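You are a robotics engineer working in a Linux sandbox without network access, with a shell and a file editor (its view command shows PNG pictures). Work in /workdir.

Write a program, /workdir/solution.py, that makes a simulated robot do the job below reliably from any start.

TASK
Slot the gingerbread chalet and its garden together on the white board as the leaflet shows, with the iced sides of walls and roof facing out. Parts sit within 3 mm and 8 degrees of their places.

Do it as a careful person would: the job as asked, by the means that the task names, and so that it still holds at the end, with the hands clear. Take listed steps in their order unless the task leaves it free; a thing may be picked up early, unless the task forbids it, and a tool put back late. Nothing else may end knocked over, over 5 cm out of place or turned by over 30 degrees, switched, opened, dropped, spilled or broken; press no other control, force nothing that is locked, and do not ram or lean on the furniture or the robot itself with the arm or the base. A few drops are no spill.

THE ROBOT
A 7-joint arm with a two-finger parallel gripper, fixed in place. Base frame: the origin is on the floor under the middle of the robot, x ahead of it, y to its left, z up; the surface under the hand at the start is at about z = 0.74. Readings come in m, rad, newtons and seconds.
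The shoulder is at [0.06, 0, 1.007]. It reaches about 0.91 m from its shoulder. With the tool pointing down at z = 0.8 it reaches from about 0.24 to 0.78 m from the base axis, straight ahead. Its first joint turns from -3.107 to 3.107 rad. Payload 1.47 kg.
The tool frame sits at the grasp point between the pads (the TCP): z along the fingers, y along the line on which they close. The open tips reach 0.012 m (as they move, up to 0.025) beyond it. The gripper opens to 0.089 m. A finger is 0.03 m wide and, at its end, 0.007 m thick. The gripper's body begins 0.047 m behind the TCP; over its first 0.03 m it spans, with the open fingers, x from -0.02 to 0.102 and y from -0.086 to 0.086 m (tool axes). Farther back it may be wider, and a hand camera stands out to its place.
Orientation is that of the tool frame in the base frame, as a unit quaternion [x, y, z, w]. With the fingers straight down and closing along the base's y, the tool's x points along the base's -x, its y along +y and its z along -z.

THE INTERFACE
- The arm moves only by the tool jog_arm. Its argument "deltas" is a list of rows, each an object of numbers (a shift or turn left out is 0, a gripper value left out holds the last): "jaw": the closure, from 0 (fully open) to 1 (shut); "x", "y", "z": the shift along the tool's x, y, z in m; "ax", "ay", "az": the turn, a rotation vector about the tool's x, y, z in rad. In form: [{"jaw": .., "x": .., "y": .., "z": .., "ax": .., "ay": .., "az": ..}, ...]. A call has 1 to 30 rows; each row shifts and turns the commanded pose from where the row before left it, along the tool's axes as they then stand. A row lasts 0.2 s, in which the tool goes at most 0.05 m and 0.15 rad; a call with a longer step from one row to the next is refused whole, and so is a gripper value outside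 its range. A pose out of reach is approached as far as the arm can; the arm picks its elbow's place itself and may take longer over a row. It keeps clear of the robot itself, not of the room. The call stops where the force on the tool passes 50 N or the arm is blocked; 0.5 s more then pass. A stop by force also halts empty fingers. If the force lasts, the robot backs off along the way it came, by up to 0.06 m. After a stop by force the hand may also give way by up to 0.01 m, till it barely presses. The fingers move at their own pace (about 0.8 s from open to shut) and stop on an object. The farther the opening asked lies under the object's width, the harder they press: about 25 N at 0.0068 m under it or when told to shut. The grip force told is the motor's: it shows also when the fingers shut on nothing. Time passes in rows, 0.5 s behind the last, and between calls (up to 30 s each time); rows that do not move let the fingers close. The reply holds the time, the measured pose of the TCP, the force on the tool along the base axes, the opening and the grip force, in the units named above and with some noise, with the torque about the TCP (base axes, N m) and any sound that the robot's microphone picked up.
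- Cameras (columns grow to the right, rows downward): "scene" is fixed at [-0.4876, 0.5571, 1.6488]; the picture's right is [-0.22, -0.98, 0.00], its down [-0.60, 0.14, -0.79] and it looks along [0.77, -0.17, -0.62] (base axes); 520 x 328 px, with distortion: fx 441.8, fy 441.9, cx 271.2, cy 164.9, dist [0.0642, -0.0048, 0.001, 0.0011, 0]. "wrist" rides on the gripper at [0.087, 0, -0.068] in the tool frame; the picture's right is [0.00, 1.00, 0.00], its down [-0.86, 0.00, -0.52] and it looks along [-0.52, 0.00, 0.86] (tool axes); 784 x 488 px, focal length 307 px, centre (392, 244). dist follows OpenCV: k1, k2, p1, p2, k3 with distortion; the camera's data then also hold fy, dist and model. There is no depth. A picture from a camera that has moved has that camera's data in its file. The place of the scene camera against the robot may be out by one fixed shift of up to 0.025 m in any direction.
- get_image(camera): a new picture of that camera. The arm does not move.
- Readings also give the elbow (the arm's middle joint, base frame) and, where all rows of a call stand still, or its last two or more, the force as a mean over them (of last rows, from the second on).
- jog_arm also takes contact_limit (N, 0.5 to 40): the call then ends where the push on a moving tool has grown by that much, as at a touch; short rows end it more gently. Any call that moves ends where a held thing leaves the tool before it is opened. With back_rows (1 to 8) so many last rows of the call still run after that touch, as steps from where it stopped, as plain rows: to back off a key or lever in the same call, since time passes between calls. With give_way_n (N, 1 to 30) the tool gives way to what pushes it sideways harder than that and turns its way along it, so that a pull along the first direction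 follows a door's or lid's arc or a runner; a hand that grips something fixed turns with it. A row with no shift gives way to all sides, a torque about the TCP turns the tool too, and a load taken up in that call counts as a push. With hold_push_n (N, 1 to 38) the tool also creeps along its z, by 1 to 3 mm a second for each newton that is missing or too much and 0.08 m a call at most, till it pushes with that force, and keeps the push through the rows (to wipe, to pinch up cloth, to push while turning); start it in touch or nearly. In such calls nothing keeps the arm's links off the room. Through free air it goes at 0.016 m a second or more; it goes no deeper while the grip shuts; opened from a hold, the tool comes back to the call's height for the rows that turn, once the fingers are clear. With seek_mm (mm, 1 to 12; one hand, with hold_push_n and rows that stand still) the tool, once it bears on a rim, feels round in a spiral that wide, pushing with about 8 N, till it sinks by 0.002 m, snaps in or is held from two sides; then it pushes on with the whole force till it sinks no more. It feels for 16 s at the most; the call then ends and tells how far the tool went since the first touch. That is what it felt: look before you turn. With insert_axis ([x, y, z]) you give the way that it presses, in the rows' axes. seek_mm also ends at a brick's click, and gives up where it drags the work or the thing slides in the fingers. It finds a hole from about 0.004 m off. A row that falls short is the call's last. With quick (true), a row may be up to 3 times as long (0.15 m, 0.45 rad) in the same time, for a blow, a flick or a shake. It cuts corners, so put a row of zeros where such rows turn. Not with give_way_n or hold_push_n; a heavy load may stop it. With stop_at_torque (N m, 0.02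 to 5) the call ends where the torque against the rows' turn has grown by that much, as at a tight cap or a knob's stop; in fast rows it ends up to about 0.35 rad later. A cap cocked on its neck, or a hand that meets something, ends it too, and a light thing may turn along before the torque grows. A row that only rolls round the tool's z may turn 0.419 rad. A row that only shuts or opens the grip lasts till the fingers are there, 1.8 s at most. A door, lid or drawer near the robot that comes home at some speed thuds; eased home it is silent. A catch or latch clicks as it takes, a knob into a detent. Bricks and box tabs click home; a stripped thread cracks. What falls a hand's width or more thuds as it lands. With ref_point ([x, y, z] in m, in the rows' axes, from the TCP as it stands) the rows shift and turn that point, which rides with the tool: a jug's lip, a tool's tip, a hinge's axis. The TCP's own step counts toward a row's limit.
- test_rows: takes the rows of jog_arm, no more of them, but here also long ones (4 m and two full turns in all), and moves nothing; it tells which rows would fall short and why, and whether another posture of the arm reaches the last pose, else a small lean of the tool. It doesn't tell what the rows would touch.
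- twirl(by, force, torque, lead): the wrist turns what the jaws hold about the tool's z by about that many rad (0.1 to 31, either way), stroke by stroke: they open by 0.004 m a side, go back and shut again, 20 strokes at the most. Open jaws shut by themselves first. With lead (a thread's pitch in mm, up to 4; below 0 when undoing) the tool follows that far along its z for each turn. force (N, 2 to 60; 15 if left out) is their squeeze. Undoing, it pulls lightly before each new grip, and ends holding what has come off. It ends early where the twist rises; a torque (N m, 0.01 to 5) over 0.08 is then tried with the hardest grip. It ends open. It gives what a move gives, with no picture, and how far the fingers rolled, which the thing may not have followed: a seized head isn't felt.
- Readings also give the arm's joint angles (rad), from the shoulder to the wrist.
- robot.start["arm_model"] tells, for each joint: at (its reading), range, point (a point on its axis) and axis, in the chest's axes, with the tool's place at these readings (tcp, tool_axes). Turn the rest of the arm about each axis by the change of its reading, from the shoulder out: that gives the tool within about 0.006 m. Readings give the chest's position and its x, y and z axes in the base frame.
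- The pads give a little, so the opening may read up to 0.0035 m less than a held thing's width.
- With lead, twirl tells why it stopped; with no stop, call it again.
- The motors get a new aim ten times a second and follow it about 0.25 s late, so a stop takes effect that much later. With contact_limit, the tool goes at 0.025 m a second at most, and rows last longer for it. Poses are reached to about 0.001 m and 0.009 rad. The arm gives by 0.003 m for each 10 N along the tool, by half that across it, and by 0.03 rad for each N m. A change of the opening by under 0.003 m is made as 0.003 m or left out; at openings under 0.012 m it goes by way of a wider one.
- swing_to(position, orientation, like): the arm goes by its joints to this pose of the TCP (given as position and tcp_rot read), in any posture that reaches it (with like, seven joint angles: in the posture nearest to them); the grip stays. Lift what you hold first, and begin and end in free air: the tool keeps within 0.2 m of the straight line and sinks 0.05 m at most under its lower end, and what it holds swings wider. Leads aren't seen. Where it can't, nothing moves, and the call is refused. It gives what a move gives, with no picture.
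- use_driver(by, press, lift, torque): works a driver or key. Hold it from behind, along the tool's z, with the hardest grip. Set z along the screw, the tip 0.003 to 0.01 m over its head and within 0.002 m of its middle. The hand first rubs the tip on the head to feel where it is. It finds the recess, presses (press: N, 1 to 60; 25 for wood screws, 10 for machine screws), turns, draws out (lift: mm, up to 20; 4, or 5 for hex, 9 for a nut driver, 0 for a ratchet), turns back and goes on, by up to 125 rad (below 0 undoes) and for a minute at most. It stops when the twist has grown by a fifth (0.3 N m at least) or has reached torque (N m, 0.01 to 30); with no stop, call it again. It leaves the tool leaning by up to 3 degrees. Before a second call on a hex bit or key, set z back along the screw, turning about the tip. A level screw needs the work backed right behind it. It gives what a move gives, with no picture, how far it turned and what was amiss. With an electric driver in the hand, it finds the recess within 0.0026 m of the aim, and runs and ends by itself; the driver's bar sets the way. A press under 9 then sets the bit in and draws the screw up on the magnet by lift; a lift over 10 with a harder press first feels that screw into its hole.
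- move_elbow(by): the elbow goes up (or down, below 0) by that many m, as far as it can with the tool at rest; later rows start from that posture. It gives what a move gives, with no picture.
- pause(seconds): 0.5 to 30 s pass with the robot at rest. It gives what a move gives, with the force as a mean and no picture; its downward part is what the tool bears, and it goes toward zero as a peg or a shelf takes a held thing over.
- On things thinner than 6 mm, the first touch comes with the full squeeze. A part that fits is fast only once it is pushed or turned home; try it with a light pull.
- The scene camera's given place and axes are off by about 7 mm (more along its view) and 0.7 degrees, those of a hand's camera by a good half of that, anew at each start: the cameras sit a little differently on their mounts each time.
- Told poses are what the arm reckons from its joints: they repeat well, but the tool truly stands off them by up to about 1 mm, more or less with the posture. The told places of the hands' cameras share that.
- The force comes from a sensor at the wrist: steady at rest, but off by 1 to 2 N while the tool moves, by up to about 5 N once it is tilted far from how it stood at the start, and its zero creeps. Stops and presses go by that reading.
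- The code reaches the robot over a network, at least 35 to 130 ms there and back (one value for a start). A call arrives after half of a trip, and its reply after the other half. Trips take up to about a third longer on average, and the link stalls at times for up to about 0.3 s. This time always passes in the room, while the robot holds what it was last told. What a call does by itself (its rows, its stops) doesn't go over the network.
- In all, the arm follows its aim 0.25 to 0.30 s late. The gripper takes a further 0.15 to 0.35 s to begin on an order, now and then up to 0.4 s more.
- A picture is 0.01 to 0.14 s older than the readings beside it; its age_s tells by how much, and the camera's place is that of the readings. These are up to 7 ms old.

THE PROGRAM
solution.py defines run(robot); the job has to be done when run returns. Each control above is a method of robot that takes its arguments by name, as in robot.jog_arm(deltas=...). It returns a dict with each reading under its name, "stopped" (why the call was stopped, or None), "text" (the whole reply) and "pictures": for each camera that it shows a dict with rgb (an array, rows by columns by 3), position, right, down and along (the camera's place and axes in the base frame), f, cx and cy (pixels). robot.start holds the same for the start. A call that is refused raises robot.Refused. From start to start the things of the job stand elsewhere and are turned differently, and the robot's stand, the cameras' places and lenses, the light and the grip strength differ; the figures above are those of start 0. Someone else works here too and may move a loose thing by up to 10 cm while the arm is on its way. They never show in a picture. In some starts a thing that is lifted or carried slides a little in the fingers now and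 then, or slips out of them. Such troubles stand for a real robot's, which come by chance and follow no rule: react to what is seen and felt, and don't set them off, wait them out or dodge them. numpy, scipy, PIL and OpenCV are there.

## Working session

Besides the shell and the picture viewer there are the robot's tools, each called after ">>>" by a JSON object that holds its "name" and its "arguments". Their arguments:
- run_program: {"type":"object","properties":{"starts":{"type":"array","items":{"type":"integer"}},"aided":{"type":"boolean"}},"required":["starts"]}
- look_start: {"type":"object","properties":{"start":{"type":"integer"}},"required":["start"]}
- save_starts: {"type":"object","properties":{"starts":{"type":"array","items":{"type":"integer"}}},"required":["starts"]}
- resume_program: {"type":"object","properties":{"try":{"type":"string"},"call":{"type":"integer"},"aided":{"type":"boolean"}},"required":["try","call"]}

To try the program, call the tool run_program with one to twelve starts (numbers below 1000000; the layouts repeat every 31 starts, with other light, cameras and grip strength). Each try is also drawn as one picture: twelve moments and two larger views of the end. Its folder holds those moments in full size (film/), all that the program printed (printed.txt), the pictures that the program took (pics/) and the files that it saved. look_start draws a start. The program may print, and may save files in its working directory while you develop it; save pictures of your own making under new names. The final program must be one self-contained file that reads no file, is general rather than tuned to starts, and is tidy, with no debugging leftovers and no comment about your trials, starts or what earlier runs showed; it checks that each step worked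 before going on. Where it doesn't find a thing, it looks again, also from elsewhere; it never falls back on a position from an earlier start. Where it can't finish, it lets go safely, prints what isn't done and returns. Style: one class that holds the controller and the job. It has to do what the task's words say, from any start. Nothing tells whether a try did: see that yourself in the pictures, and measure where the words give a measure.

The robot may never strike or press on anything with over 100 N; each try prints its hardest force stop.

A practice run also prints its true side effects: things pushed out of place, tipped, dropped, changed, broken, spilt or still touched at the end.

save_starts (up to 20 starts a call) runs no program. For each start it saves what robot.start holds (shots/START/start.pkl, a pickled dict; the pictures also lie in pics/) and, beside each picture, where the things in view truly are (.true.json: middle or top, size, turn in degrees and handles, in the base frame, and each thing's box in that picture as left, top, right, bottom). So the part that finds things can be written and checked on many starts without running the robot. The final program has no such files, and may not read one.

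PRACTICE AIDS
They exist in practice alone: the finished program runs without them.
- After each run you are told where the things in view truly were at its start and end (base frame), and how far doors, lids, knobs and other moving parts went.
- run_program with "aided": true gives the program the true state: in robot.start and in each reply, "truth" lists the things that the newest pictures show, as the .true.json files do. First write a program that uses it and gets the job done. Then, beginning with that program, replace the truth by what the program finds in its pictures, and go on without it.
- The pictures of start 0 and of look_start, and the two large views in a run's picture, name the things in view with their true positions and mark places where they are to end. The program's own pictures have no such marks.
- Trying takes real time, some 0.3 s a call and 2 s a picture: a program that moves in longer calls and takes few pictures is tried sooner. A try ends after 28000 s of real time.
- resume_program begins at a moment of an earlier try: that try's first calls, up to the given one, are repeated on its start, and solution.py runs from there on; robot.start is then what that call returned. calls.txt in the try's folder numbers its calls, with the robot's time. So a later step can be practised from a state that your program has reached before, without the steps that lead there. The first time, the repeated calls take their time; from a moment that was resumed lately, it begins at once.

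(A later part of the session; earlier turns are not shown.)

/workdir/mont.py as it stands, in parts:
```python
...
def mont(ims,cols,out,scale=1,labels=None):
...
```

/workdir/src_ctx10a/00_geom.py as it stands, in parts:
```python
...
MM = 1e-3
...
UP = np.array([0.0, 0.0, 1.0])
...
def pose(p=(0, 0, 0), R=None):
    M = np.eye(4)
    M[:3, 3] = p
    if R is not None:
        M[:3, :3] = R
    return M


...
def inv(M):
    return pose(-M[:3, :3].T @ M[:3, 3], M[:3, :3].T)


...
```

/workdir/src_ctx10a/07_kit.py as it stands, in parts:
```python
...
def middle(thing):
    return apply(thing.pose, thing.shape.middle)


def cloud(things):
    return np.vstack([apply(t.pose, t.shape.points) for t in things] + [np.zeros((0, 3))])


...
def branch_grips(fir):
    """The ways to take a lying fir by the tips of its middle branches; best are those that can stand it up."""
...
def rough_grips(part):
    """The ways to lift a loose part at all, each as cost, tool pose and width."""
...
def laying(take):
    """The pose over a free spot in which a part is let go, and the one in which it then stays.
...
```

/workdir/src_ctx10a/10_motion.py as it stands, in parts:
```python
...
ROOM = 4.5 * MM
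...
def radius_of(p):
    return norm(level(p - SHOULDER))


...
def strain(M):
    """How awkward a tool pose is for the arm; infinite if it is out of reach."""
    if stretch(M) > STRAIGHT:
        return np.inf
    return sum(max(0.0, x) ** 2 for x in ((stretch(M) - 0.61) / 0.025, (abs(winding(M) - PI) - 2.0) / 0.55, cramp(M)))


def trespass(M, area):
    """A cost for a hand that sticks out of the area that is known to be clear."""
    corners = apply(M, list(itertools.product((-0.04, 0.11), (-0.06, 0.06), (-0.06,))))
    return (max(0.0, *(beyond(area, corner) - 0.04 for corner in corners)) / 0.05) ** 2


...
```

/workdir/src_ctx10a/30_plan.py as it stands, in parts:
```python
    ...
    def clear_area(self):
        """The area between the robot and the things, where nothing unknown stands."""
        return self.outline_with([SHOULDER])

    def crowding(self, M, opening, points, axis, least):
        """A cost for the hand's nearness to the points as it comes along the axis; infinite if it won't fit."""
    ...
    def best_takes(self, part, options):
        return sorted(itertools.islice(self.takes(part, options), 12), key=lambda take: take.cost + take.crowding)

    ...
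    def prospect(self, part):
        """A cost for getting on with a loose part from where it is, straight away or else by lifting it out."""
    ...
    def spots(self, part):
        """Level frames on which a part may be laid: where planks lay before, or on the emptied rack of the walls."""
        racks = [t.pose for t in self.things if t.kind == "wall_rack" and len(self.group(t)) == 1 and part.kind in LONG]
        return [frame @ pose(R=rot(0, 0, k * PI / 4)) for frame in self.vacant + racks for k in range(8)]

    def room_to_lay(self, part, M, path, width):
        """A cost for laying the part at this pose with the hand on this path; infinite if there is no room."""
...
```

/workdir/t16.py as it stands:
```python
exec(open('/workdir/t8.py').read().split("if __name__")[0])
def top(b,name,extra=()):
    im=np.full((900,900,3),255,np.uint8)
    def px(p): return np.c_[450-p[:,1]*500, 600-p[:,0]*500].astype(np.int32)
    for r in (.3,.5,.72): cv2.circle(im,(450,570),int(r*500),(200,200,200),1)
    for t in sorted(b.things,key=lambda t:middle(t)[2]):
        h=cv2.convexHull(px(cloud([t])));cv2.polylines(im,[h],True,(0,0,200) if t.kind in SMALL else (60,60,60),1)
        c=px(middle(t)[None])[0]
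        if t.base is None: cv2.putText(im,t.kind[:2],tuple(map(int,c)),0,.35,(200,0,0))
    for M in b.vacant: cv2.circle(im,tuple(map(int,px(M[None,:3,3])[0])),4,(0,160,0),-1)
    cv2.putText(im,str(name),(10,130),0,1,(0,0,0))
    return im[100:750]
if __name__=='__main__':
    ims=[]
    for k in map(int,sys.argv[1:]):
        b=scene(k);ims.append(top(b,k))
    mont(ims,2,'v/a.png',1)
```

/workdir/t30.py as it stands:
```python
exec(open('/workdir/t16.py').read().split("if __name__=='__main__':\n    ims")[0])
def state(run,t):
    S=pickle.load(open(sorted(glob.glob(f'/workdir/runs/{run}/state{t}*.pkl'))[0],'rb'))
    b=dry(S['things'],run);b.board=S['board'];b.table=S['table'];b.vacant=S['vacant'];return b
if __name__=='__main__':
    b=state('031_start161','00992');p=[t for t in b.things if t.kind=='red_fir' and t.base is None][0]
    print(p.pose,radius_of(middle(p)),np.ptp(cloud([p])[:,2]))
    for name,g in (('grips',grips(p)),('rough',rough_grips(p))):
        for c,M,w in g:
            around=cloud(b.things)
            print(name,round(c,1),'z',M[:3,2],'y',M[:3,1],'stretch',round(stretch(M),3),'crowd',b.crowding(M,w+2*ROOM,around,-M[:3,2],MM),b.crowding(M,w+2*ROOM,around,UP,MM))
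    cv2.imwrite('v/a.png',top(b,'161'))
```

```bash
cd /workdir; cat src/10_motion.py; sed -n 1,279p src/00_geom.py
```

```text
SHOULDER = np.array([0.06, 0.0, 1.007])
TABLE_GUESS = 0.74
STRAIGHT = 0.645
ROOM = 4.5 * MM
SLANT = 0.06
SCATTER = 0.4 * MM


def azimuth(p):
    return np.arctan2(p[1] - SHOULDER[1], p[0] - SHOULDER[0])


def radius_of(p):
    return norm(level(p - SHOULDER))


def polar(az, radius, z):
    return np.array([SHOULDER[0] + radius * np.cos(az), SHOULDER[1] + radius * np.sin(az), z])


def lean_and_heading(R):
    """Splits tool axes into a lean (rotation vector) and the heading of the upright tool."""
    axis = np.array([R[1, 2], -R[0, 2], 0.0])
    lean = unit(axis) * np.arctan2(norm(axis), -R[2, 2])
    x = rot(-lean) @ R[:3, 0]
    return lean, np.arctan2(-x[1], -x[0])


def winding(M):
    """The heading counted from the outward direction; the last joint is centred at pi."""
    return (lean_and_heading(M)[1] - azimuth(M[:3, 3])) % (2 * PI)


def stretch(M):
    """Distance from the shoulder to the wrist at this tool pose; the arm is straight at 0.65."""
    flange = M[:3, 3] - 0.247 * M[:3, 2] - SHOULDER
    along = flange @ M[:3, 2]
    return np.hypot(along, norm(flange - along * M[:3, 2]) - 0.076)


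def within_reach(M):
    """The pose, drawn toward the robot as far as the arm needs."""
    while stretch(M) > STRAIGHT - 5 * MM and radius_of(M[:3, 3]) > 0.3:
        M = shifted(M, -2 * MM * unit(level(M[:3, 3] - SHOULDER)))
    return M


def cramp(M):
    """Above zero where the wrist comes too near the robot's body, or so near to straight that it may turn over."""
    flange = M[:3, 3] - 0.247 * M[:3, 2] - SHOULDER
    tilt = np.arctan2(M[:3, 2] @ unit(level(flange)), -M[2, 2])
    out, up = norm(level(flange)) - 0.076 * np.cos(tilt), flange[2] - 0.076 * np.sin(tilt)
    span = np.hypot(out, up)
    bend = 1.35 + np.arctan2(up, out) - np.arccos(np.clip((span + 0.0347 / span) / 0.7024, -1, 1)) - tilt
    nearest = min(radius_of(p) for p in apply(M, [(0, 0, -0.25), (0.1, 0, -0.07)]))
    return max((0.22 - nearest) / 0.05, (0.3 - bend) / 0.15)


def strain(M):
    """How awkward a tool pose is for the arm; infinite if it is out of reach."""
    if stretch(M) > STRAIGHT:
        return np.inf
    return sum(max(0.0, x) ** 2 for x in ((stretch(M) - 0.61) / 0.025, (abs(winding(M) - PI) - 2.0) / 0.55, cramp(M)))


def trespass(M, area):
    """A cost for a hand that sticks out of the area that is known to be clear."""
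    corners = apply(M, list(itertools.product((-0.04, 0.11), (-0.06, 0.06), (-0.06,))))
    return (max(0.0, *(beyond(area, corner) - 0.04 for corner in corners)) / 0.05) ** 2


def cheapest(plans):
    return min(filter(None, plans), key=lambda plan: plan.cost, default=None)


class Trouble(Exception):
    """A step did not work out."""


class Lost(Trouble):
    """A thing does not show anywhere."""

    def __init__(self, kind):
        super().__init__(f"no {kind} is in sight")


class Astray(Trouble):
    """A thing is not where it was."""

    def __init__(self, thing):
        super().__init__(f"the {thing.kind} is not where it was")
        self.thing = thing


class ChaletBuilder:
    def __init__(self, robot):
        self.robot, self.arm = robot, robot.start["arm_model"]
        self.things, self.board, self.missing, self.vacant = [], None, [], []
        self.held = self.held_width = self.grip = self.origin = None
        self.note(robot.start)
        self.aim, self.doubt = self.tool.copy(), SCATTER ** 2
        self.mount = inv(self.tool) @ self.told_camera(robot.start["pictures"]["wrist"])
        self.mount_error = np.eye(4)
        self.table = TABLE_GUESS
        self.white, self.surveyed = None, False

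    # ------------------------------------------------------------------ moving

    def note(self, reply):
        self.reply = reply
        self.note_tool(pose(reply["position"], Rotation.from_quat(reply["tcp_rot"]).as_matrix()))
        self.opening, self.squeeze = reply["opening"], reply["finger_force"]
        self.force = np.array(reply.get("mean force", reply["ft_force"]))
        self.joints = np.array(reply["joint angles"])

    def note_tool(self, M):
        self.tool = M
        if self.held is not None:
            self.held.pose = M @ self.grip

    def rows(self, path, step, turn):
        """Rows that lead from the commanded pose through the poses of the path, and where each ends."""
        rows, ends, at = [], [], self.aim
        for goal in path:
            shift, spin = goal[:3, 3] - at[:3, 3], rotvec(inv(at) @ goal)
            count = max(1, int(np.ceil(max(norm(shift) / step, norm(spin) / turn) - 1e-6)))
            for _ in range(count):
                rows.append(dict(zip(("x", "y", "z", "ax", "ay", "az"),
                                     map(float, np.r_[shift @ at[:3, :3], spin] / count))))
                at = pose(at[:3, 3] + shift / count, at[:3, :3] @ rot(spin / count))
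                ends.append(at)
        return rows, ends

    def move(self, *path, step=0.04, turn=0.14, limit=None, settle=0):
        """Follows the path; False if a touch, a lost part or the arm's reach ended it early."""
        rows, ends = self.rows(path, step, turn)
        length = sum(norm([r["x"], r["y"], r["z"]]) + 0.2 * norm([r["ax"], r["ay"], r["az"]]) for r in rows)
        rows += [{}] * settle
        options = {} if limit is None else dict(contact_limit=float(limit))
        for first in range(0, len(rows), 30):
            self.note(self.robot.jog_arm(deltas=rows[first:first + 30], **options))
            if self.reply["stopped"] or "out of reach" in self.reply["text"]:
                self.log('EARLY', self.reply["stopped"], [l for l in self.reply["text"].split('\n') if 'reach' in l], self.joints, self.opening * 1000, self.squeeze)  #DEV
                self.aim, self.doubt = self.tool.copy(), MM ** 2
                return False
        self.follow(ends[-1], length)
        return True

    def follow(self, aim, length):
        """Keeps the reckoned command true: it drifts on long ways, while each landing only scatters about it."""
        self.doubt += 4e-6 * length
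        gain = self.doubt / (self.doubt + SCATTER ** 2)
        self.aim, self.doubt = aim @ twist(gain * untwist(inv(aim) @ self.tool)), self.doubt * (1 - gain)

    def set_jaw(self, opening):
        self.note(self.robot.jog_arm(deltas=[dict(jaw=float(np.clip(1 - opening / FULL, 0, 1)))]))

    def rest(self):
        self.note(self.robot.pause(seconds=0.5))

    def creep(self, goal, way, limit, leeway=0.0):
        """Goes along the way to the goal in short steps until the push passes the limit; returns what is left.

        At a slanting touch it steps aside, within the leeway, instead of going on."""
        def left(M):
            return (goal[:3, 3] - M[:3, 3]) @ way

        self.rest()
        free, asides, first = self.force, 0, goal[:3, 3]
        for _ in range(2 * int(left(self.tool) / MM) + 12):
            if norm(self.force - free) > 0.4:
                self.rest()
            load = self.force - free
            push = -load @ way
            side = load + push * way
            self.log('  creep', left(self.tool) * 1000, (goal[:3, 3] - self.tool[:3, 3] - left(self.tool) * way) * 1000, load, self.squeeze, 'm' * ('mean force' in self.reply))  #DEV
            if norm(load) < 0.4:
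                free = free + 0.2 * load
            if left(self.tool) < 0.3 * MM:
                break
            aside = shifted(goal, 0.45 * MM * unit(side))
            if asides < 3 and norm(side) > max(0.45, 0.25 * push) and norm(aside[:3, 3] - first) < leeway:
                goal, step, asides = aside, 0.0, asides + 1
            elif push > limit:
                break
            else:
                step, asides = 0.9 * MM, 0
            if not self.move(shifted(goal, way * (step - left(self.aim)))):
                break
        return left(self.tool)

    def hang(self, M):
        """How far the hand and what it holds reach below the TCP at this pose."""
        points = [hand_corners(M, self.opening)]
        if self.held is not None:
            points.append(apply(M @ self.grip, self.held.shape.points))
        return M[2, 3] - np.vstack(points)[:, 2].min()

    def safe_height(self, goal):
        """The height at which the hand can go from here to the goal over everything on the table."""
        top = cloud(without(self.things + self.lost_house(), [self.held]))[:, 2].max(initial=self.table + 0.105)
        return top + 0.025 + max(self.hang(self.aim), self.hang(goal))

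    def route(self, goal, height):
        """Up and round the robot to above the goal; the last joint never passes its stop."""
        start = self.aim
        (lean0, _), (lean1, _) = lean_and_heading(start), lean_and_heading(goal)
        turn0, turn1 = winding(start), winding(goal)
        if abs(self.joints[6]) > PI / 2:
            turn0 = PI - self.joints[6] + wrap(turn0 - PI + self.joints[6])
        a, b = (np.array([azimuth(M[:3, 3]), radius_of(M[:3, 3]), max(M[2, 3], height), turn, *lean])
                for M, turn, lean in ((start, turn0, lean0), (goal, turn1, lean1)))
        d = b - a
        count = int(np.ceil(max(np.hypot(d[0] * max(a[1], b[1]), norm(d[1:3])) / 0.039,
                                (abs(d[0] + d[3]) + norm(d[4:])) / 0.135, 1)))
        return [within_reach(pose(polar(*s[:3]), rot(s[4:]) @ downward(s[0] + s[3])))
                for s in a + np.linspace(0, 1, count + 1)[:, None] * d]

    def travel(self, goal, roughly=False):
        """Goes over everything to above the goal, by way of the plain posture if the arm's joints run out."""
        for fresh_posture in (False, True):
            if fresh_posture:
                self.take_posture()
            if self.move(*self.route(goal, self.safe_height(goal)), settle=2):
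                return
            if self.reply["stopped"]:
                self.check_hold()
                raise Trouble("the arm was stopped on its way")
        if not roughly:
            raise Trouble("the arm does not get there")

    def descend(self, goal, part=None):
        """Goes to a pose that should be free, stopping at a touch, which casts doubt on the place of the part."""
        if self.move(goal, step=0.01, limit=4, settle=1):
            return
        if part is None:
            self.check_hold()
            raise Trouble("something is in the way")
        part.base, part.seat = None, None
        raise Astray(part)

    def tool_at(self, joints):
        """The tool's pose at these joint angles."""
        M = pose(self.reply["chest position"])
        for point, axis, turn in zip(self.arm["point"], self.arm["axis"], joints - self.arm["at"]):
            M = M @ pose(point, rot(turn * np.array(axis))) @ pose(-np.array(point))
        return M @ pose(self.arm["tcp"], np.transpose(self.arm["tool_axes"]))

    def take_posture(self):
        """Swings the arm, a little at a time and with the hand kept high, to its plain posture with the elbow up."""
        self.move(within_reach(shifted(self.aim, UP * max(0.0, self.table + 0.33 - self.aim[2, 3]))))
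        plain = np.array([azimuth(self.tool[:3, 3]), -0.2, 0.0, 1.96, 0.0, 1.39, 0.0])
        shares = np.linspace(0, 1, int(np.abs(plain - self.joints).max() / 0.5) + 2)[1:, None]
        paths = [self.joints + shares * (plain - self.joints) - np.sin(PI * shares) * np.eye(7)[1] * back
                 for back in (0.0, 0.2, 0.4, 0.6)]
        for joints in max(paths, key=lambda path: min(self.table + 0.26, *(self.tool_at(q)[2, 3] for q in path))):
            goal = self.tool_at(joints)
            with contextlib.suppress(self.robot.Refused):
                self.note(self.robot.swing_to(position=goal[:3, 3].tolist(), like=joints.tolist(),
                                              orientation=Rotation.from_matrix(goal[:3, :3]).as_quat().tolist()))
            self.log('  swung', joints, self.joints, self.tool[:3, 3])  #DEV
        self.aim, self.doubt = self.tool.copy(), MM ** 2
        self.log('POSTURE', self.joints)  #DEV

    def mind_posture(self):
        """Goes back to the plain posture if the elbow or the wrist has wandered far from it."""
        if abs(wrap(self.joints[0] - azimuth(self.tool[:3, 3]))) > 1.0 or self.joints[5] < 0:
            self.take_posture()

    def log(self, *a):  #DEV
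        with open('log.txt', 'a') as f:  #DEV
            print(self.reply['t'], *[np.round(x, 2) if isinstance(x, (np.ndarray, float)) else x for x in a], file=f)  #DEV

    def versus(self, thing):  #DEV
        names = dict(wall='side wall', gable='gable', plank='plank', beam='beam', red_fir='red-dot', white_fir='white-dot', chimney='chimney', toadstool='toadstool', board='board')  #DEV
        true = [t for t in self.truth or [] if names.get(thing.kind, '?') in t['name']]  #DEV
        if not true: return '?'  #DEV
        t = min(true, key=lambda t: norm(middle(thing) - t['centre']))  #DEV
        return f"err {np.round((middle(thing) - t['centre']) * 1000, 1)} tilt {t['tilt']} yaw {t['yaw']}"  #DEV
"""Builds the gingerbread chalet and its garden on the white board.

Every part is known by its shape.  The wrist camera is calibrated on the board; parts are found by
colour and measured by fitting their edges.  Before each insertion the held part and the house are
measured in one picture.  Lengths are in metres, except in the drawings of the parts (millimetres).
"""
import contextlib
import itertools
from types import SimpleNamespace as Record

import cv2
import numpy as np
from scipy.optimize import least_squares
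from scipy.spatial.transform import Rotation

MM = 1e-3
PI = np.pi
UP = np.array([0.0, 0.0, 1.0])
FULL = 0.089


def rot(*vector):
    return cv2.Rodrigues(np.ravel(vector).astype(float))[0]


def rotvec(R):
    return Rotation.from_matrix(R[:3, :3]).as_rotvec()


def pose(p=(0, 0, 0), R=None):
    M = np.eye(4)
    M[:3, 3] = p
    if R is not None:
        M[:3, :3] = R
    return M


def twist(x):
    return pose(x[:3], rot(x[3:]))


def untwist(M):
    return np.r_[M[:3, 3], rotvec(M)]


def inv(M):
    return pose(-M[:3, :3].T @ M[:3, 3], M[:3, :3].T)


def apply(M, points):
    return np.asarray(points) @ M[:3, :3].T + M[:3, 3]


def shifted(M, shift):
    return pose(M[:3, 3] + shift, M[:3, :3])


def norm(v):
    return np.linalg.norm(v, axis=-1)


def unit(v):
    return v / np.maximum(norm(v), 1e-12)[..., None]


def wrap(angle):
    return (angle + PI) % (2 * PI) - PI


def level(v):
    return v * [1.0, 1.0, 0.0]


def without(things, left_out):
    return [t for t in things if not any(t is other for other in left_out)]


def downward(heading):
    """Tool axes with the fingers down and the camera looking toward the heading."""
    return rot(0, 0, heading) @ np.diag([-1.0, 1.0, -1.0])


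def rect(cx, cy, w, h):
    return [(cx - w / 2, cy - h / 2), (cx + w / 2, cy - h / 2), (cx + w / 2, cy + h / 2), (cx - w / 2, cy + h / 2)]


def octagon(cx, cy, across):
    r = across / 2 / np.cos(PI / 8)
    return [(cx + r * np.cos(a), cy + r * np.sin(a)) for a in (np.arange(8) + 0.5) * PI / 4]


def mirrored(half):
    """A counter-clockwise outline from its right half, given from the bottom up."""
    return list(half) + [(-x, y) for x, y in reversed(half)]


def inside(points, a, b):
    """Even-odd test of 2-D points against the closed rings made of the segments a-b."""
    x, y = points[:, :1], points[:, 1:2]
    straddle = (a[:, 1] > y) != (b[:, 1] > y)
    rise = np.where(b[:, 1] == a[:, 1], 1.0, b[:, 1] - a[:, 1])
    return (straddle & (x < a[:, 0] + (y - a[:, 1]) * (b[:, 0] - a[:, 0]) / rise)).sum(1) % 2 == 1


def prism(outline, lo, hi, colour, holes=(), upright=False):
    """An outline in x-y drawn out along z, or an upright one in x-z drawn out along y."""
    rings = [np.array(outline) * MM] + [np.array(h)[::-1] * MM for h in holes]
    return Record(a=np.vstack(rings), b=np.vstack([np.roll(r, -1, 0) for r in rings]),
                  before=np.vstack([np.roll(r, 1, 0) for r in rings]), lo=lo * MM, hi=hi * MM, colour=colour,
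                  axes=rot(PI / 2, 0, 0) if upright else np.eye(3))


def blocked(solid, eye, points):
    """Which of the points the prism hides from the eye."""
    e, p = eye @ solid.axes, points @ solid.axes
    d = e - p
    lo = np.r_[solid.a.min(0), solid.lo]
    hi = np.r_[solid.a.max(0), solid.hi]
    d = np.where(np.abs(d) < 1e-9, 1e-9, d)
    t0, t1 = (lo - p) / d, (hi - p) / d
    enter, leave = np.maximum(np.minimum(t0, t1).max(1), 0), np.minimum(np.maximum(t0, t1).min(1), 1)
    hit = enter < leave
    k = np.flatnonzero(hit)
    if len(k):
        s = p[k, :2] + (enter[k, None] + 1e-6) * d[k, :2]
        r = (leave[k] - enter[k])[:, None] * d[k, :2]
        side, q = solid.b - solid.a, solid.a[None] - s[:, None]
        den = r[:, None, 0] * side[:, 1] - r[:, None, 1] * side[:, 0]
        den = np.where(np.abs(den) < 1e-15, 1e-15, den)
        t = (q[..., 0] * side[:, 1] - q[..., 1] * side[:, 0]) / den
        u = (q[..., 0] * r[:, None, 1] - q[..., 1] * r[:, None, 0]) / den
        hit[k] = ((t > 0) & (t < 1) & (u >= 0) & (u <= 1)).any(1) | inside(s, solid.a, solid.b)
    return hit


def prism_edges(solid, step):
    """Rows of point, direction and the normals of the two faces that meet there."""
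    rows = []

    def line(p, q, n1, n2):
        length = norm(q - p)
        count = int(round(length / step + 0.1))
        for t in (np.arange(count) + 0.5) / max(count, 1):
            rows.append([p + t * (q - p), (q - p) / length, n1, n2])

    for o, a, b in zip(solid.before, solid.a, solid.b):
        out, last = (np.r_[unit(np.array([v[1], -v[0]])), 0] for v in (b - a, a - o))
        line(np.r_[a, solid.hi], np.r_[b, solid.hi], UP, out)
        line(np.r_[b, solid.lo], np.r_[a, solid.lo], -UP, out)
        if out @ last < 0.95:
            line(np.r_[a, solid.lo], np.r_[a, solid.hi], last, out)
    return np.array(rows) @ solid.axes.T


def prism_faces(solid, step):
    """Rows of point and normal, spread over the faces."""
    lo, hi = solid.a.min(0), solid.a.max(0)
    spread = [l + (h - l) * (np.arange(n) + 0.5) / n for l, h in zip(np.r_[lo, solid.lo], np.r_[hi, solid.hi])
              for n in [max(1, int(round((h - l) / step)))]]
    grid = np.array(list(itertools.product(*spread[:2])))
    rows = [[np.r_[g, w], n] for g in grid[inside(grid, solid.a, solid.b)]
            for w, n in ((solid.hi, UP), (solid.lo, -UP))]
    for a, b in zip(solid.a, solid.b):
        count = int(round(norm(b - a) / step))
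        out = np.r_[unit(np.array([b[1] - a[1], a[0] - b[0]])), 0]
        rows += [[np.r_[a + (i + 0.5) / count * (b - a), w], out] for i in range(count) for w in spread[2]]
    return np.array(rows) @ solid.axes.T


def turned_skin(profile, sides=20):
    """Edge rows and face rows of the facets that a profile of (radius, height) sweeps about z."""
    r, z = (np.array(profile) * MM).T
    a = np.arange(sides) * 2 * PI / sides
    grid = np.stack([np.outer(r, np.cos(a)), np.outer(r, np.sin(a)), np.outer(z, np.ones(sides))], -1)
    round_step, up_step = np.roll(grid, -1, 1) - grid, grid[1:] - grid[:-1]
    normal = unit(np.cross(round_step[1:] + round_step[:-1], up_step))
    ribs = [grid[:-1] + up_step / 2, unit(up_step), np.roll(normal, 1, 1), normal]
    hoops = [(grid + round_step / 2)[1:-1], unit(round_step[1:-1]), normal[:-1], normal[1:]]
    faces = [grid[:-1] + up_step / 2 + (round_step[1:] + round_step[:-1]) / 4, normal]
    return (np.vstack([np.stack(rows, 2).reshape(-1, 4, 3) for rows in (ribs, hoops)]),
            np.stack(faces, 2).reshape(-1, 2, 3))


def shape(solids, step=2.0, turned=()):
    """A part made of prisms; for a turned part they only cast its shadow and profiles give its look."""
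    skins = ([(*turned_skin(profile), colour) for profile, colour in turned]
             or [(prism_edges(s, step * MM), prism_faces(s, 2 * step * MM), s.colour) for s in solids])
    edges, faces = (np.vstack([skin[k] for skin in skins]) for k in (0, 1))
    edge_colours, face_colours = (np.concatenate([[skin[2]] * len(skin[k]) for skin in skins]) for k in (0, 1))
    points = np.vstack([edges[:, 0], faces[:, 0]])
    outward = unit(edges[:, 2] + edges[:, 3])
    outer = (points @ outward.T).max(0) - (edges[:, 0] * outward).sum(1) < 2.5 * MM
    return Record(solids=solids, outer=outer, edges=edges, faces=faces, edge_colours=edge_colours,
                  face_colours=face_colours, points=points, middle=(points.min(0) + points.max(0)) / 2,
                  radius=norm(np.ptp(points, axis=0)) / 2)


def rounded(width, depth, radius):
    arc = np.linspace(0, PI / 2, 5)
    return [(sx * (width / 2 - radius) + radius * np.cos(a + k * PI / 2),
             sy * (depth / 2 - radius) + radius * np.sin(a + k * PI / 2))
            for k, (sx, sy) in enumerate(((1, 1), (-1, 1), (-1, -1), (1, -1))) for a in arc]


GINGER, WHITE, GREEN, RED, WOOD = range(5)
PITCH = np.radians(28.0)
PEGS = [np.array([53.0, 59.7]), np.array([24.7, 74.8])]
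HOUSE_Y, WALL_X, GABLE_Y, RIDGE_Z = 25.0, 46.0, 42.0, 83.0


def roof_peg(foot):
    down, out = np.array([np.cos(PITCH), -np.sin(PITCH)]), np.array([np.sin(PITCH), np.cos(PITCH)])
    return [tuple(foot + u * down + v * out) for u, v in ((6, 0), (6, 8), (5, 9), (-5, 9), (-6, 8), (-6, 0))]


FIR_SIDE = [(25, 0), (25, 4), (15, 23), (19.5, 23), (10.7, 43), (14.5, 43), (8.2, 64)]
STEM = [(0, -9), (3, -9), (4.1, -7.9), (4.1, -4), (4.1, 0), (7.5, 0), (7.3, 5), (6.6, 10), (5.9, 16.3)]
CAP = [(5.9, 16.3)] + [(12.8 * np.cos(a) ** 0.8, 16.3 + 13.3 * np.sin(a)) for a in np.linspace(0, 1.57, 9)]
SHAPES = dict(
    board=shape([prism(mirrored([(118, -100), (126.5, -96.5), (130, -88), (130, 88), (126.5, 96.5), (118, 100)]),
                       -16, 0, WHITE,
                       holes=[rect(s * WALL_X, HOUSE_Y, 8.5, 50.5) for s in (-1, 1)]
                       + [rect(s * 97, -62, 16.5, 6.5) for s in (-1, 1)] + [octagon(36, -72, 8.5)])], step=3.5),
    wall=shape([prism(mirrored([(24, -9), (25, -8), (25, 0), (56, 0), (56, 52), (48, 52), (46.4, 49.5), (46.4, 26),
                                (37.6, 26), (37.6, 49.5), (36, 52)]), -4, 4, GINGER, upright=True)]),
    gable=shape([prism(mirrored([(40, 0), (41.6, 2.5), (41.6, 26), (50.4, 26), (50.4, 2.5), (52, 0), (60, 0), (60, 56)]
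                                + roof_peg(PEGS[0]) + roof_peg(PEGS[1])
                                + [(9.3, RIDGE_Z), (4, RIDGE_Z), (4, 91), (3, 92)]), -4, 4, GINGER, upright=True)]),
    plank=shape([prism(rect(0, 0, 130, 30.7), 0, 8, GINGER, holes=[rect(s * GABLE_Y, 0, 9.3, 12.5) for s in (-1, 1)])]),
    beam=shape([prism(rect(0, 0, 130, 18), 0, 13, WHITE,
                      holes=[rect(s * GABLE_Y, 0, 9.3, 8.5) for s in (-1, 1)] + [rect(0, 0, 8.5, 8.5)])]),
    red_fir=shape([prism(mirrored([(7, -9), (8, -8), (8, 0)] + FIR_SIDE + [(5, 64), (3.4, 61.5), (3.4, 32)]),
                         -3, 3, GREEN, upright=True)], step=1.5),
    white_fir=shape([prism([(3.4, 32), (3.4, 2.5), (5, 0)] + mirrored(FIR_SIDE) + [(-5, 0), (-3.4, 2.5), (-3.4, 32)],
                           -3, 3, GREEN, upright=True)], step=1.5),
    chimney=shape([prism(rect(0, 0, 17.7, 17.7), 0, 24.7, GINGER), prism(rect(0, 0, 20.5, 20.5), 24.7, 28.1, WHITE),
                   prism(rect(0, 0, 7.7, 7.7), -9, 0, GINGER)], step=1.2),
    toadstool=shape([prism(octagon(0, 0, 6.6), -8, 0, WHITE), prism(octagon(0, 0, 11), 0.5, 17, WHITE),
                     prism(octagon(0, 0, 22), 16.8, 21, RED), prism(octagon(0, 0, 15), 21, 26, RED)],
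                    turned=[(STEM, WHITE), (CAP, RED)]),
    wall_rack=shape([prism(rounded(140, 180, 6), -22, 0, WOOD,
                           holes=[rect(0, y, w, 8.5) for y, w in ((-67.5, 50.5), (-22.5, 50.5), (22.5, 120.5),
                                                                  (67.5, 120.5))])], step=3.5),
    fir_rack=shape([prism(rounded(400, 50, 6), -22, 0, WOOD,
                          holes=[rect(x, 0, w, 6.5) for x, w in ((-145, 16.5), (-75, 50.5), (-5, 16.5), (65, 50.5))]
                          + [rect(125, 0, 8.5, 8.5), octagon(170, 0, 8.5)])], step=3.5))
RACKS = dict(wall_rack=[("wall", 0, -67.5, 0), ("wall", 0, -22.5, 0), ("gable", 0, 22.5, -10), ("gable", 0, 67.5, -10)],
             fir_rack=[("red_fir", -145, 0, 0), ("white_fir", -75, 0, -10), ("red_fir", -5, 0, 0),
                       ("white_fir", 65, 0, -10)])


def tip_length(opening):
    """How far the fingertips reach beyond the TCP."""
    return np.interp(opening, [0, 0.008, 0.018, 0.031, 0.045, 0.06, 0.075, FULL],
                     [0.0248, 0.0254, 0.0256, 0.0252, 0.0238, 0.0214, 0.0177, 0.0127])


def hand_boxes(opening):
    """Low and high corners of the boxes that hold the fingers, the gripper and its camera, in tool axes."""
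    gap, tip = opening / 2 / MM, tip_length(opening) / MM
    finger = [(15.5, gap, gap + 7.5, tip - 20, tip), (16, gap, gap + 13, tip - 39, tip - 20),
              (16, gap, gap + 22, tip - 50, tip - 39), (18, gap, gap + 34, -47, tip - 50)]
    boxes = [[(-w, min(s * a, s * b), top), (w, max(s * a, s * b), end)]
             for w, a, b, top, end in finger for s in (-1, 1)]
    wide = max(50, gap + 42)
    return np.array(boxes + [[(-22, -wide, -77), (102, wide, -47)], [(-45, -62, -250), (115, 62, -77)]]) * MM


def hand_corners(M, opening):
    return apply(M, [corner for box in hand_boxes(opening) for corner in itertools.product(*box.T)])


def clearance(M, opening, points):
    """The least distance from the hand to the points; all but the fingertips count as a little bigger."""
    q = apply(inv(M), points)
    q = q[(np.abs(q[:, 1]) < 0.11) & (np.abs(q[:, 0] - 0.035) < 0.11) & (q[:, 2] < 0.036)]
    gaps = [norm(np.maximum(np.maximum(low - p, p - high), 0)).min(initial=0.01)
            for low, high in hand_boxes(opening) for p in [q[q[:, 2] < high[2] + 0.01]]]
    return min(gaps - np.array([0, 0, 0, 0, 1, 1, 2, 2, 5, 5]) * MM)
```

```bash
cd /workdir; cat > t48.py <<'E'
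exec(open('/workdir/t30.py').read().split("if __name__=='__main__':\n    b=state")[0])
from collections import Counter
ims=[]
for t in ('01206','01442','01667'):
    b=state('038_start206',t);f=[t for t in b.things if t.kind=='white_fir' and t.base is None][0]
    print('==',t,middle(f),radius_of(middle(f)),f.pose[:3,:3].round(2).tolist(),'vacant',[M[:3,3].round(3).tolist() for M in b.vacant])
    o=list(branch_grips(f));print('branch',len(o),[ (round(c,1),round(strain(M),1),round(trespass(M,b.clear_area()),1),b.crowding(M,w+2*ROOM,cloud(b.things),UP,MM)) for c,M,w in o])
    takes=b.best_takes(f,rough_grips(f));start=f.pose
    for take in takes:
        loosed,laid=laying(take);res=[]
        for spot in b.spots(f):
            f.pose=spot@laid
            c=b.room_to_lay(f,spot@loosed,[spot@loosed@inv(take.grip)],take.width)
            res.append((round(c,1),round(b.prospect(f),1) if c<np.inf else None))
        f.pose=start
        print(round(take.cost,1),round(take.crowding,1),round(take.width*1000),laid[2,2].round(2),[r for r in res if r[0]<np.inf][:10])
    ims.append(top(b,t))
mont(ims,2,'v/a.png',1)
E
time python3 t48.py
```

```text
== 01206 [0.29 0.56 0.76] 0.607128436083547 [[0.76, -0.35, -0.54], [-0.64, -0.35, -0.68], [0.04, 0.87, -0.49]] vacant [[0.443, 0.079, 0.74], [0.495, 0.185, 0.74], [0.597, 0.325, 0.74], [0.357, 0.142, 0.741], [0.625, 0.165, 0.74]]
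branch 6 [(np.float64(1.5), np.float64(55.4), 0.0, inf), (8, np.float64(24.7), 0.0, inf), (8, np.float64(6.3), 0.0, inf), (np.float64(1.5), np.float64(52.9), 0.0, np.float64(0.6249044327577824)), (8, np.float64(22.4), 0.0, np.float64(1.2764622211030952)), (8, np.float64(4.0), 0.0, np.float64(2.0499838489888664))]
9.6 0.0 50 -0.0 [(np.float64(1.3), np.float64(27.5)), (np.float64(2.5), np.float64(26.1)), (1.6, np.float64(26.0)), (1.4, np.float64(26.0)), (np.float64(1.2), 33.8), (np.float64(0.8), 33.1), (0.0, np.float64(26.8)), (0.0, np.float64(26.1)), (np.float64(2.3), np.float64(26.1)), (np.float64(1.2), np.float64(26.1))]
9.7 0.0 50 -0.0 [(np.float64(1.3), np.float64(27.5)), (np.float64(2.7), np.float64(26.1)), (2.0, np.float64(26.0)), (1.9, np.float64(26.0)), (1.5, 33.8), (0.0, 33.1), (0.0, np.float64(26.8)), (0.0, np.float64(26.1)), (np.float64(2.3), np.float64(26.1)), (np.float64(1.3), np.float64(26.1))]
10.0 0.0 50 -0.0 [(np.float64(2.3), np.float64(27.5)), (np.float64(3.3), np.float64(26.1)), (np.float64(2.2), np.float64(26.0)), (2.1, np.float64(26.0)), (1.7, 33.8), (0.0, 33.1), (0.0, np.float64(26.8)), (0.0, np.float64(26.1)), (np.float64(1.4), np.float64(26.1)), (0.6, np.float64(26.0))]
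11.5 0.0 50 -0.0 [(0.5, np.float64(27.5)), (0.0, np.float64(26.1)), (0.1, np.float64(26.0)), (0.0, np.float64(26.0)), (np.float64(1.6), 33.8), (np.float64(2.6), 33.1), (np.float64(0.4), np.float64(26.8)), (0.4, np.float64(26.1)), (0.0, np.float64(26.1)), (0.0, np.float64(26.1))]
11.6 0.0 50 -0.0 [(np.float64(1.4), np.float64(27.5)), (np.float64(2.3), np.float64(26.1)), (0.5, np.float64(26.0)), (0.3, np.float64(26.0)), (np.float64(9.2), 33.8), (np.float64(15.3), 33.1), (np.float64(0.7), np.float64(26.8)), (0.0, np.float64(26.1)), (np.float64(2.3), np.float64(26.1)), (np.float64(1.2), np.float64(26.1))]
11.6 0.0 50 -0.0 [(np.float64(1.3), np.float64(27.5)), (np.float64(0.6), np.float64(26.1)), (0.1, np.float64(26.0)), (0.0, np.float64(26.0)), (np.float64(1.6), 33.8), (np.float64(2.5), 33.1), (np.float64(0.2), np.float64(26.8)), (0.2, np.float64(26.1)), (np.float64(0.5), np.float64(26.1)), (np.float64(0.0), np.float64(26.1))]
11.7 0.0 50 -0.0 [(0.6, np.float64(27.5)), (0.0, np.float64(26.1)), (0.0, np.float64(26.0)), (0.0, np.float64(26.0)), (np.float64(1.8), 33.8), (np.float64(3.4), 33.1), (np.float64(0.5), np.float64(26.8)), (0.4, np.float64(26.1)), (0.0, np.float64(26.1)), (0.0, np.float64(26.1))]
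12.0 2.0 39 -0.0 [(np.float64(1.9), np.float64(27.5)), (np.float64(2.3), np.float64(26.1)), (np.float64(0.0), np.float64(26.0)), (0.0, np.float64(26.0)), (np.float64(12.1), 33.8), (np.float64(21.6), 33.1), (np.float64(1.0), np.float64(26.8)), (0.2, np.float64(26.1)), (np.float64(2.5), np.float64(26.1)), (np.float64(1.4), np.float64(26.1))]
14.1 0.0 50 -0.0 [(0.8, np.float64(27.5)), (0.0, np.float64(26.1)), (0.0, np.float64(26.0)), (0.0, np.float64(26.0)), (np.float64(10.6), 33.8), (np.float64(18.0), 33.1), (np.float64(1.4), np.float64(26.8)), (0.7, np.float64(26.1)), (0.0, np.float64(26.1)), (0.0, np.float64(26.1))]
29.8 0.0 50 -0.0 [(np.float64(1.6), np.float64(27.5)), (np.float64(2.1), np.float64(26.1)), (0.0, np.float64(26.0)), (0.0, np.float64(26.0)), (np.float64(36.9), 33.8), (np.float64(56.2), 33.1), (np.float64(1.7), np.float64(26.8)), (0.0, np.float64(26.1)), (np.float64(2.4), np.float64(26.1)), (np.float64(1.2), np.float64(26.1))]
30.4 1.3 39 -0.0 [(np.float64(1.9), np.float64(27.5)), (np.float64(2.2), np.float64(26.1)), (np.float64(0.0), np.float64(26.0)), (0.0, np.float64(26.0)), (np.float64(39.5), 33.8), (np.float64(63.5), 33.1), (np.float64(1.3), np.float64(26.8)), (0.1, np.float64(26.1)), (np.float64(2.5), np.float64(26.1)), (np.float64(1.3), np.float64(26.1))]
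52.0 0.0 50 -0.0 [(np.float64(1.6), np.float64(27.5)), (np.float64(2.1), np.float64(26.1)), (0.0, np.float64(26.0)), (0.0, np.float64(26.0)), (np.float64(68.8), 33.8), (np.float64(99.8), 33.1), (np.float64(1.6), np.float64(26.8)), (0.0, np.float64(26.1)), (np.float64(2.4), np.float64(26.1)), (np.float64(1.2), np.float64(26.1))]
== 01442 [0.5  0.19 0.74] 0.47405639467525734 [[0.96, -0.09, 0.25], [0.25, -0.02, -0.97], [0.09, 1.0, 0.0]] vacant [[0.443, 0.079, 0.74], [0.495, 0.185, 0.74], [0.597, 0.325, 0.74], [0.357, 0.142, 0.741], [0.625, 0.165, 0.74]]
branch 14 [(np.float64(1.5), 0.0, 0.0, inf), (np.float64(1.1), 0.0, 0.0, inf), (np.float64(1.0), 0.0, 0.1, inf), (np.float64(1.1), 0.0, 0.1, inf), (np.float64(1.5), 0.0, 0.0, inf), (8, 0.0, 0.0, inf), (8, 0.0, 0.0, inf), (np.float64(1.5), 0.0, 0.0, inf), (np.float64(1.1), 0.0, 0.0, inf), (np.float64(1.0), 0.0, 0.0, inf), (np.float64(1.1), 0.0, 0.0, inf), (np.float64(1.5), 0.0, 0.0, inf), (8, 0.0, 0.0, inf), (8, 0.0, 0.0, inf)]
10.0 0.0 64 0.0 [(np.float64(0.0), np.float64(26.1)), (np.float64(2.3), np.float64(26.0)), (np.float64(1.8), np.float64(27.1)), (0.8, 33.6), (1.4, 33.1), (0.7, np.float64(26.2)), (0.0, np.float64(26.1)), (0.0, np.float64(27.3)), (np.float64(0.2), np.float64(26.5)), (np.float64(3.4), np.float64(26.0))]
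10.0 0.0 64 0.0 [(np.float64(0.0), np.float64(26.1)), (np.float64(2.3), np.float64(26.0)), (np.float64(1.9), np.float64(27.1)), (1.2, 33.6), (2.0, 33.1), (1.0, np.float64(26.2)), (0.0, np.float64(26.1)), (0.0, np.float64(27.3)), (np.float64(0.2), np.float64(26.5)), (np.float64(0.8), np.float64(27.8))]
10.1 0.0 64 0.0 [(np.float64(0.0), np.float64(26.1)), (np.float64(4.9), np.float64(26.0)), (np.float64(3.8), np.float64(27.1)), (0.9, 33.6), (1.5, 33.1), (0.8, np.float64(26.2)), (0.0, np.float64(26.1)), (0.0, np.float64(27.3)), (np.float64(0.2), np.float64(26.5)), (np.float64(1.0), np.float64(27.8))]
10.1 0.0 64 0.0 [(np.float64(0.0), np.float64(26.1)), (np.float64(5.0), np.float64(26.0)), (np.float64(4.0), np.float64(27.1)), (1.3, 33.6), (2.2, 33.1), (1.1, np.float64(26.2)), (0.0, np.float64(26.1)), (0.0, np.float64(27.3)), (np.float64(1.0), np.float64(27.8)), (0.1, 33.0)]
10.5 0.0 64 0.0 [(np.float64(2.6), np.float64(26.1)), (np.float64(24.5), np.float64(26.0)), (np.float64(19.1), np.float64(27.1)), (1.2, 33.6), (2.1, 33.1), (1.0, np.float64(26.2)), (0.0, np.float64(26.1)), (np.float64(2.0), np.float64(27.3)), (np.float64(7.8), np.float64(27.8)), (0.1, 33.0)]
10.5 0.0 64 0.0 [(np.float64(25.1), np.float64(26.0)), (np.float64(19.3), np.float64(27.1)), (1.8, 33.6), (2.8, 33.1), (1.4, np.float64(26.2)), (0.0, np.float64(26.1)), (np.float64(7.8), np.float64(27.8)), (0.2, 33.0), (0.3, np.float64(31.9)), (0.0, np.float64(26.0))]
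11.1 0.0 64 0.0 [(np.float64(0.0), np.float64(26.1)), (np.float64(2.2), np.float64(26.0)), (np.float64(1.7), np.float64(27.1)), (0.9, 33.6), (np.float64(1.5), 33.1), (np.float64(3.2), np.float64(26.2)), (np.float64(1.9), np.float64(26.1)), (0.0, np.float64(27.3)), (np.float64(0.1), np.float64(26.5)), (np.float64(3.4), np.float64(26.0))]
11.3 0.0 64 0.0 [(np.float64(0.0), np.float64(26.1)), (np.float64(2.3), np.float64(26.0)), (np.float64(1.6), np.float64(27.1)), (0.5, 33.6), (np.float64(1.0), 33.1), (np.float64(3.3), np.float64(26.2)), (np.float64(2.1), np.float64(26.1)), (0.1, np.float64(27.3)), (np.float64(0.2), np.float64(26.5)), (np.float64(3.4), np.float64(26.0))]
13.2 0.0 64 0.0 [(0.8, np.float64(26.1)), (0.5, np.float64(26.0)), (0.0, np.float64(27.1)), (0.0, 33.6), (np.float64(0.0), 33.1), (np.float64(2.3), np.float64(26.2)), (np.float64(2.0), np.float64(26.1)), (1.4, np.float64(27.3)), (0.0, np.float64(26.5)), (0.0, np.float64(26.0))]
13.3 0.0 64 0.0 [(np.float64(0.9), np.float64(26.1)), (np.float64(3.1), np.float64(26.0)), (np.float64(1.9), np.float64(27.1)), (0.0, 33.6), (np.float64(0.0), 33.1), (np.float64(2.2), np.float64(26.2)), (np.float64(1.9), np.float64(26.1)), (1.5, np.float64(27.3)), (0.0, np.float64(26.5)), (np.float64(1.0), np.float64(26.0))]
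13.4 0.0 64 0.0 [(np.float64(0.5), np.float64(26.1)), (np.float64(3.0), np.float64(26.0)), (np.float64(2.0), np.float64(27.1)), (0.0, 33.6), (np.float64(0.1), 33.1), (np.float64(2.3), np.float64(26.2)), (np.float64(1.8), np.float64(26.1)), (1.0, np.float64(27.3)), (0.0, np.float64(26.5)), (np.float64(1.2), np.float64(26.0))]
13.8 0.0 64 0.0 [(np.float64(1.0), np.float64(26.1)), (np.float64(22.3), np.float64(26.0)), (np.float64(17.1), np.float64(27.1)), (0.0, 33.6), (np.float64(0.1), 33.1), (np.float64(2.3), np.float64(26.2)), (np.float64(1.6), np.float64(26.1)), (0.4, np.float64(27.3)), (np.float64(1.9), np.float64(26.5)), (np.float64(17.1), np.float64(26.0))]
== 01667 [0.49 0.19 0.74] 0.4733231775716316 [[-0.91, -0.07, -0.4], [-0.4, -0.04, 0.92], [-0.08, 1.0, 0.0]] vacant [[0.443, 0.079, 0.74], [0.495, 0.185, 0.74], [0.597, 0.325, 0.74], [0.357, 0.142, 0.741], [0.625, 0.165, 0.74]]
branch 14 [(np.float64(1.5), 0.0, 0.0, inf), (np.float64(1.1), 0.0, 0.0, inf), (np.float64(1.0), 0.0, 0.0, inf), (np.float64(1.1), 0.0, 0.0, inf), (np.float64(1.5), 0.0, 0.0, inf), (8, 0.0, 0.0, inf), (8, 0.0, 0.0, inf), (np.float64(1.5), 0.0, 0.0, inf), (np.float64(1.1), 0.0, 0.0, inf), (np.float64(1.0), 0.0, 0.0, inf), (np.float64(1.1), 0.0, 0.0, inf), (np.float64(1.5), 0.0, 0.0, inf), (8, 0.0, 0.0, inf), (8, 0.0, 0.0, inf)]
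10.0 0.0 64 0.0 [(np.float64(0.2), 33.1), (np.float64(3.3), np.float64(26.1)), (np.float64(1.7), np.float64(26.3)), (1.4, np.float64(27.0)), (0.8, np.float64(26.1)), (0.3, np.float64(26.0)), (0.0, np.float64(29.3)), (0.0, 33.4), (np.float64(0.5), np.float64(29.1)), (np.float64(4.5), np.float64(26.0))]
10.0 0.0 64 0.0 [(np.float64(0.1), 33.1), (np.float64(3.2), np.float64(26.1)), (np.float64(1.9), np.float64(26.3)), (2.0, np.float64(27.0)), (1.2, np.float64(26.1)), (0.5, np.float64(26.0)), (0.0, np.float64(29.3)), (0.0, 33.4), (np.float64(0.5), np.float64(29.1)), (np.float64(5.3), np.float64(26.0))]
10.1 0.0 64 0.0 [(np.float64(0.4), 33.1), (np.float64(6.2), np.float64(26.1)), (np.float64(3.1), np.float64(26.3)), (1.5, np.float64(27.0)), (0.9, np.float64(26.1)), (0.3, np.float64(26.0)), (0.0, np.float64(29.3)), (0.0, 33.4), (np.float64(0.6), np.float64(29.1)), (np.float64(0.4), np.float64(26.2))]
10.1 0.0 64 0.0 [(np.float64(0.4), 33.1), (np.float64(6.4), np.float64(26.1)), (np.float64(3.4), np.float64(26.3)), (2.2, np.float64(27.0)), (1.3, np.float64(26.1)), (0.5, np.float64(26.0)), (0.0, np.float64(29.3)), (0.0, 33.4), (np.float64(0.4), np.float64(26.2)), (0.0, np.float64(26.1))]
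10.5 0.0 64 0.0 [(np.float64(28.4), np.float64(26.1)), (np.float64(14.1), np.float64(26.3)), (2.1, np.float64(27.0)), (1.2, np.float64(26.1)), (0.5, np.float64(26.0)), (0.0, np.float64(29.3)), (np.float64(4.2), np.float64(26.2)), (0.0, np.float64(26.1)), (0.1, np.float64(26.3)), (0.0, np.float64(26.0))]
10.5 0.0 64 0.0 [(np.float64(29.4), np.float64(26.1)), (np.float64(14.1), np.float64(26.3)), (2.8, np.float64(27.0)), (1.8, np.float64(26.1)), (0.7, np.float64(26.0)), (0.0, np.float64(29.3)), (np.float64(4.1), np.float64(26.2)), (0.1, np.float64(26.1)), (0.2, np.float64(26.3)), (0.0, np.float64(26.0))]
11.2 0.0 64 0.0 [(np.float64(0.1), 33.1), (np.float64(3.2), np.float64(26.1)), (np.float64(1.6), np.float64(26.3)), (1.5, np.float64(27.0)), (np.float64(1.1), np.float64(26.1)), (np.float64(3.2), np.float64(26.0)), (np.float64(1.2), np.float64(29.3)), (0.0, 33.4), (np.float64(0.4), np.float64(29.1)), (np.float64(4.1), np.float64(26.0))]
11.5 0.0 64 0.0 [(np.float64(0.2), 33.1), (np.float64(3.3), np.float64(26.1)), (np.float64(1.4), np.float64(26.3)), (1.0, np.float64(27.0)), (np.float64(0.8), np.float64(26.1)), (np.float64(3.4), np.float64(26.0)), (np.float64(1.3), np.float64(29.3)), (0.0, 33.4), (np.float64(0.5), np.float64(29.1)), (np.float64(4.1), np.float64(26.0))]
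14.4 0.0 64 0.0 [(np.float64(1.8), 33.1), (np.float64(3.4), np.float64(26.1)), (np.float64(1.3), np.float64(26.3)), (0.0, np.float64(27.0)), (np.float64(0.1), np.float64(26.1)), (np.float64(3.2), np.float64(26.0)), (np.float64(1.3), np.float64(29.3)), (0.9, 33.4), (np.float64(0.0), np.float64(29.1)), (np.float64(1.0), np.float64(26.0))]
14.4 0.0 64 0.0 [(np.float64(1.2), 33.1), (np.float64(3.4), np.float64(26.1)), (np.float64(1.4), np.float64(26.3)), (0.0, np.float64(27.0)), (np.float64(0.1), np.float64(26.1)), (np.float64(3.3), np.float64(26.0)), (np.float64(1.1), np.float64(29.3)), (0.5, 33.4), (np.float64(0.0), np.float64(29.1)), (np.float64(1.2), np.float64(26.0))]
14.8 0.0 64 0.0 [(np.float64(3.7), 33.1), (np.float64(25.3), np.float64(26.1)), (np.float64(12.2), np.float64(26.3)), (0.1, np.float64(27.0)), (np.float64(0.1), np.float64(26.1)), (np.float64(3.3), np.float64(26.0)), (np.float64(0.9), np.float64(29.3)), (0.1, 33.4), (np.float64(4.7), np.float64(29.1)), (np.float64(17.6), np.float64(26.0))]
14.8 0.0 64 0.0 [(np.float64(3.0), 33.1), (np.float64(26.2), np.float64(26.1)), (np.float64(12.0), np.float64(26.3)), (0.3, np.float64(27.0)), (np.float64(0.2), np.float64(26.1)), (np.float64(3.3), np.float64(26.0)), (np.float64(0.9), np.float64(29.3)), (0.0, 33.4), (np.float64(4.6), np.float64(29.1)), (np.float64(18.6), np.float64(26.0))]
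real	0m34.926s
user	0m35.221s
sys	0m0.072s
```

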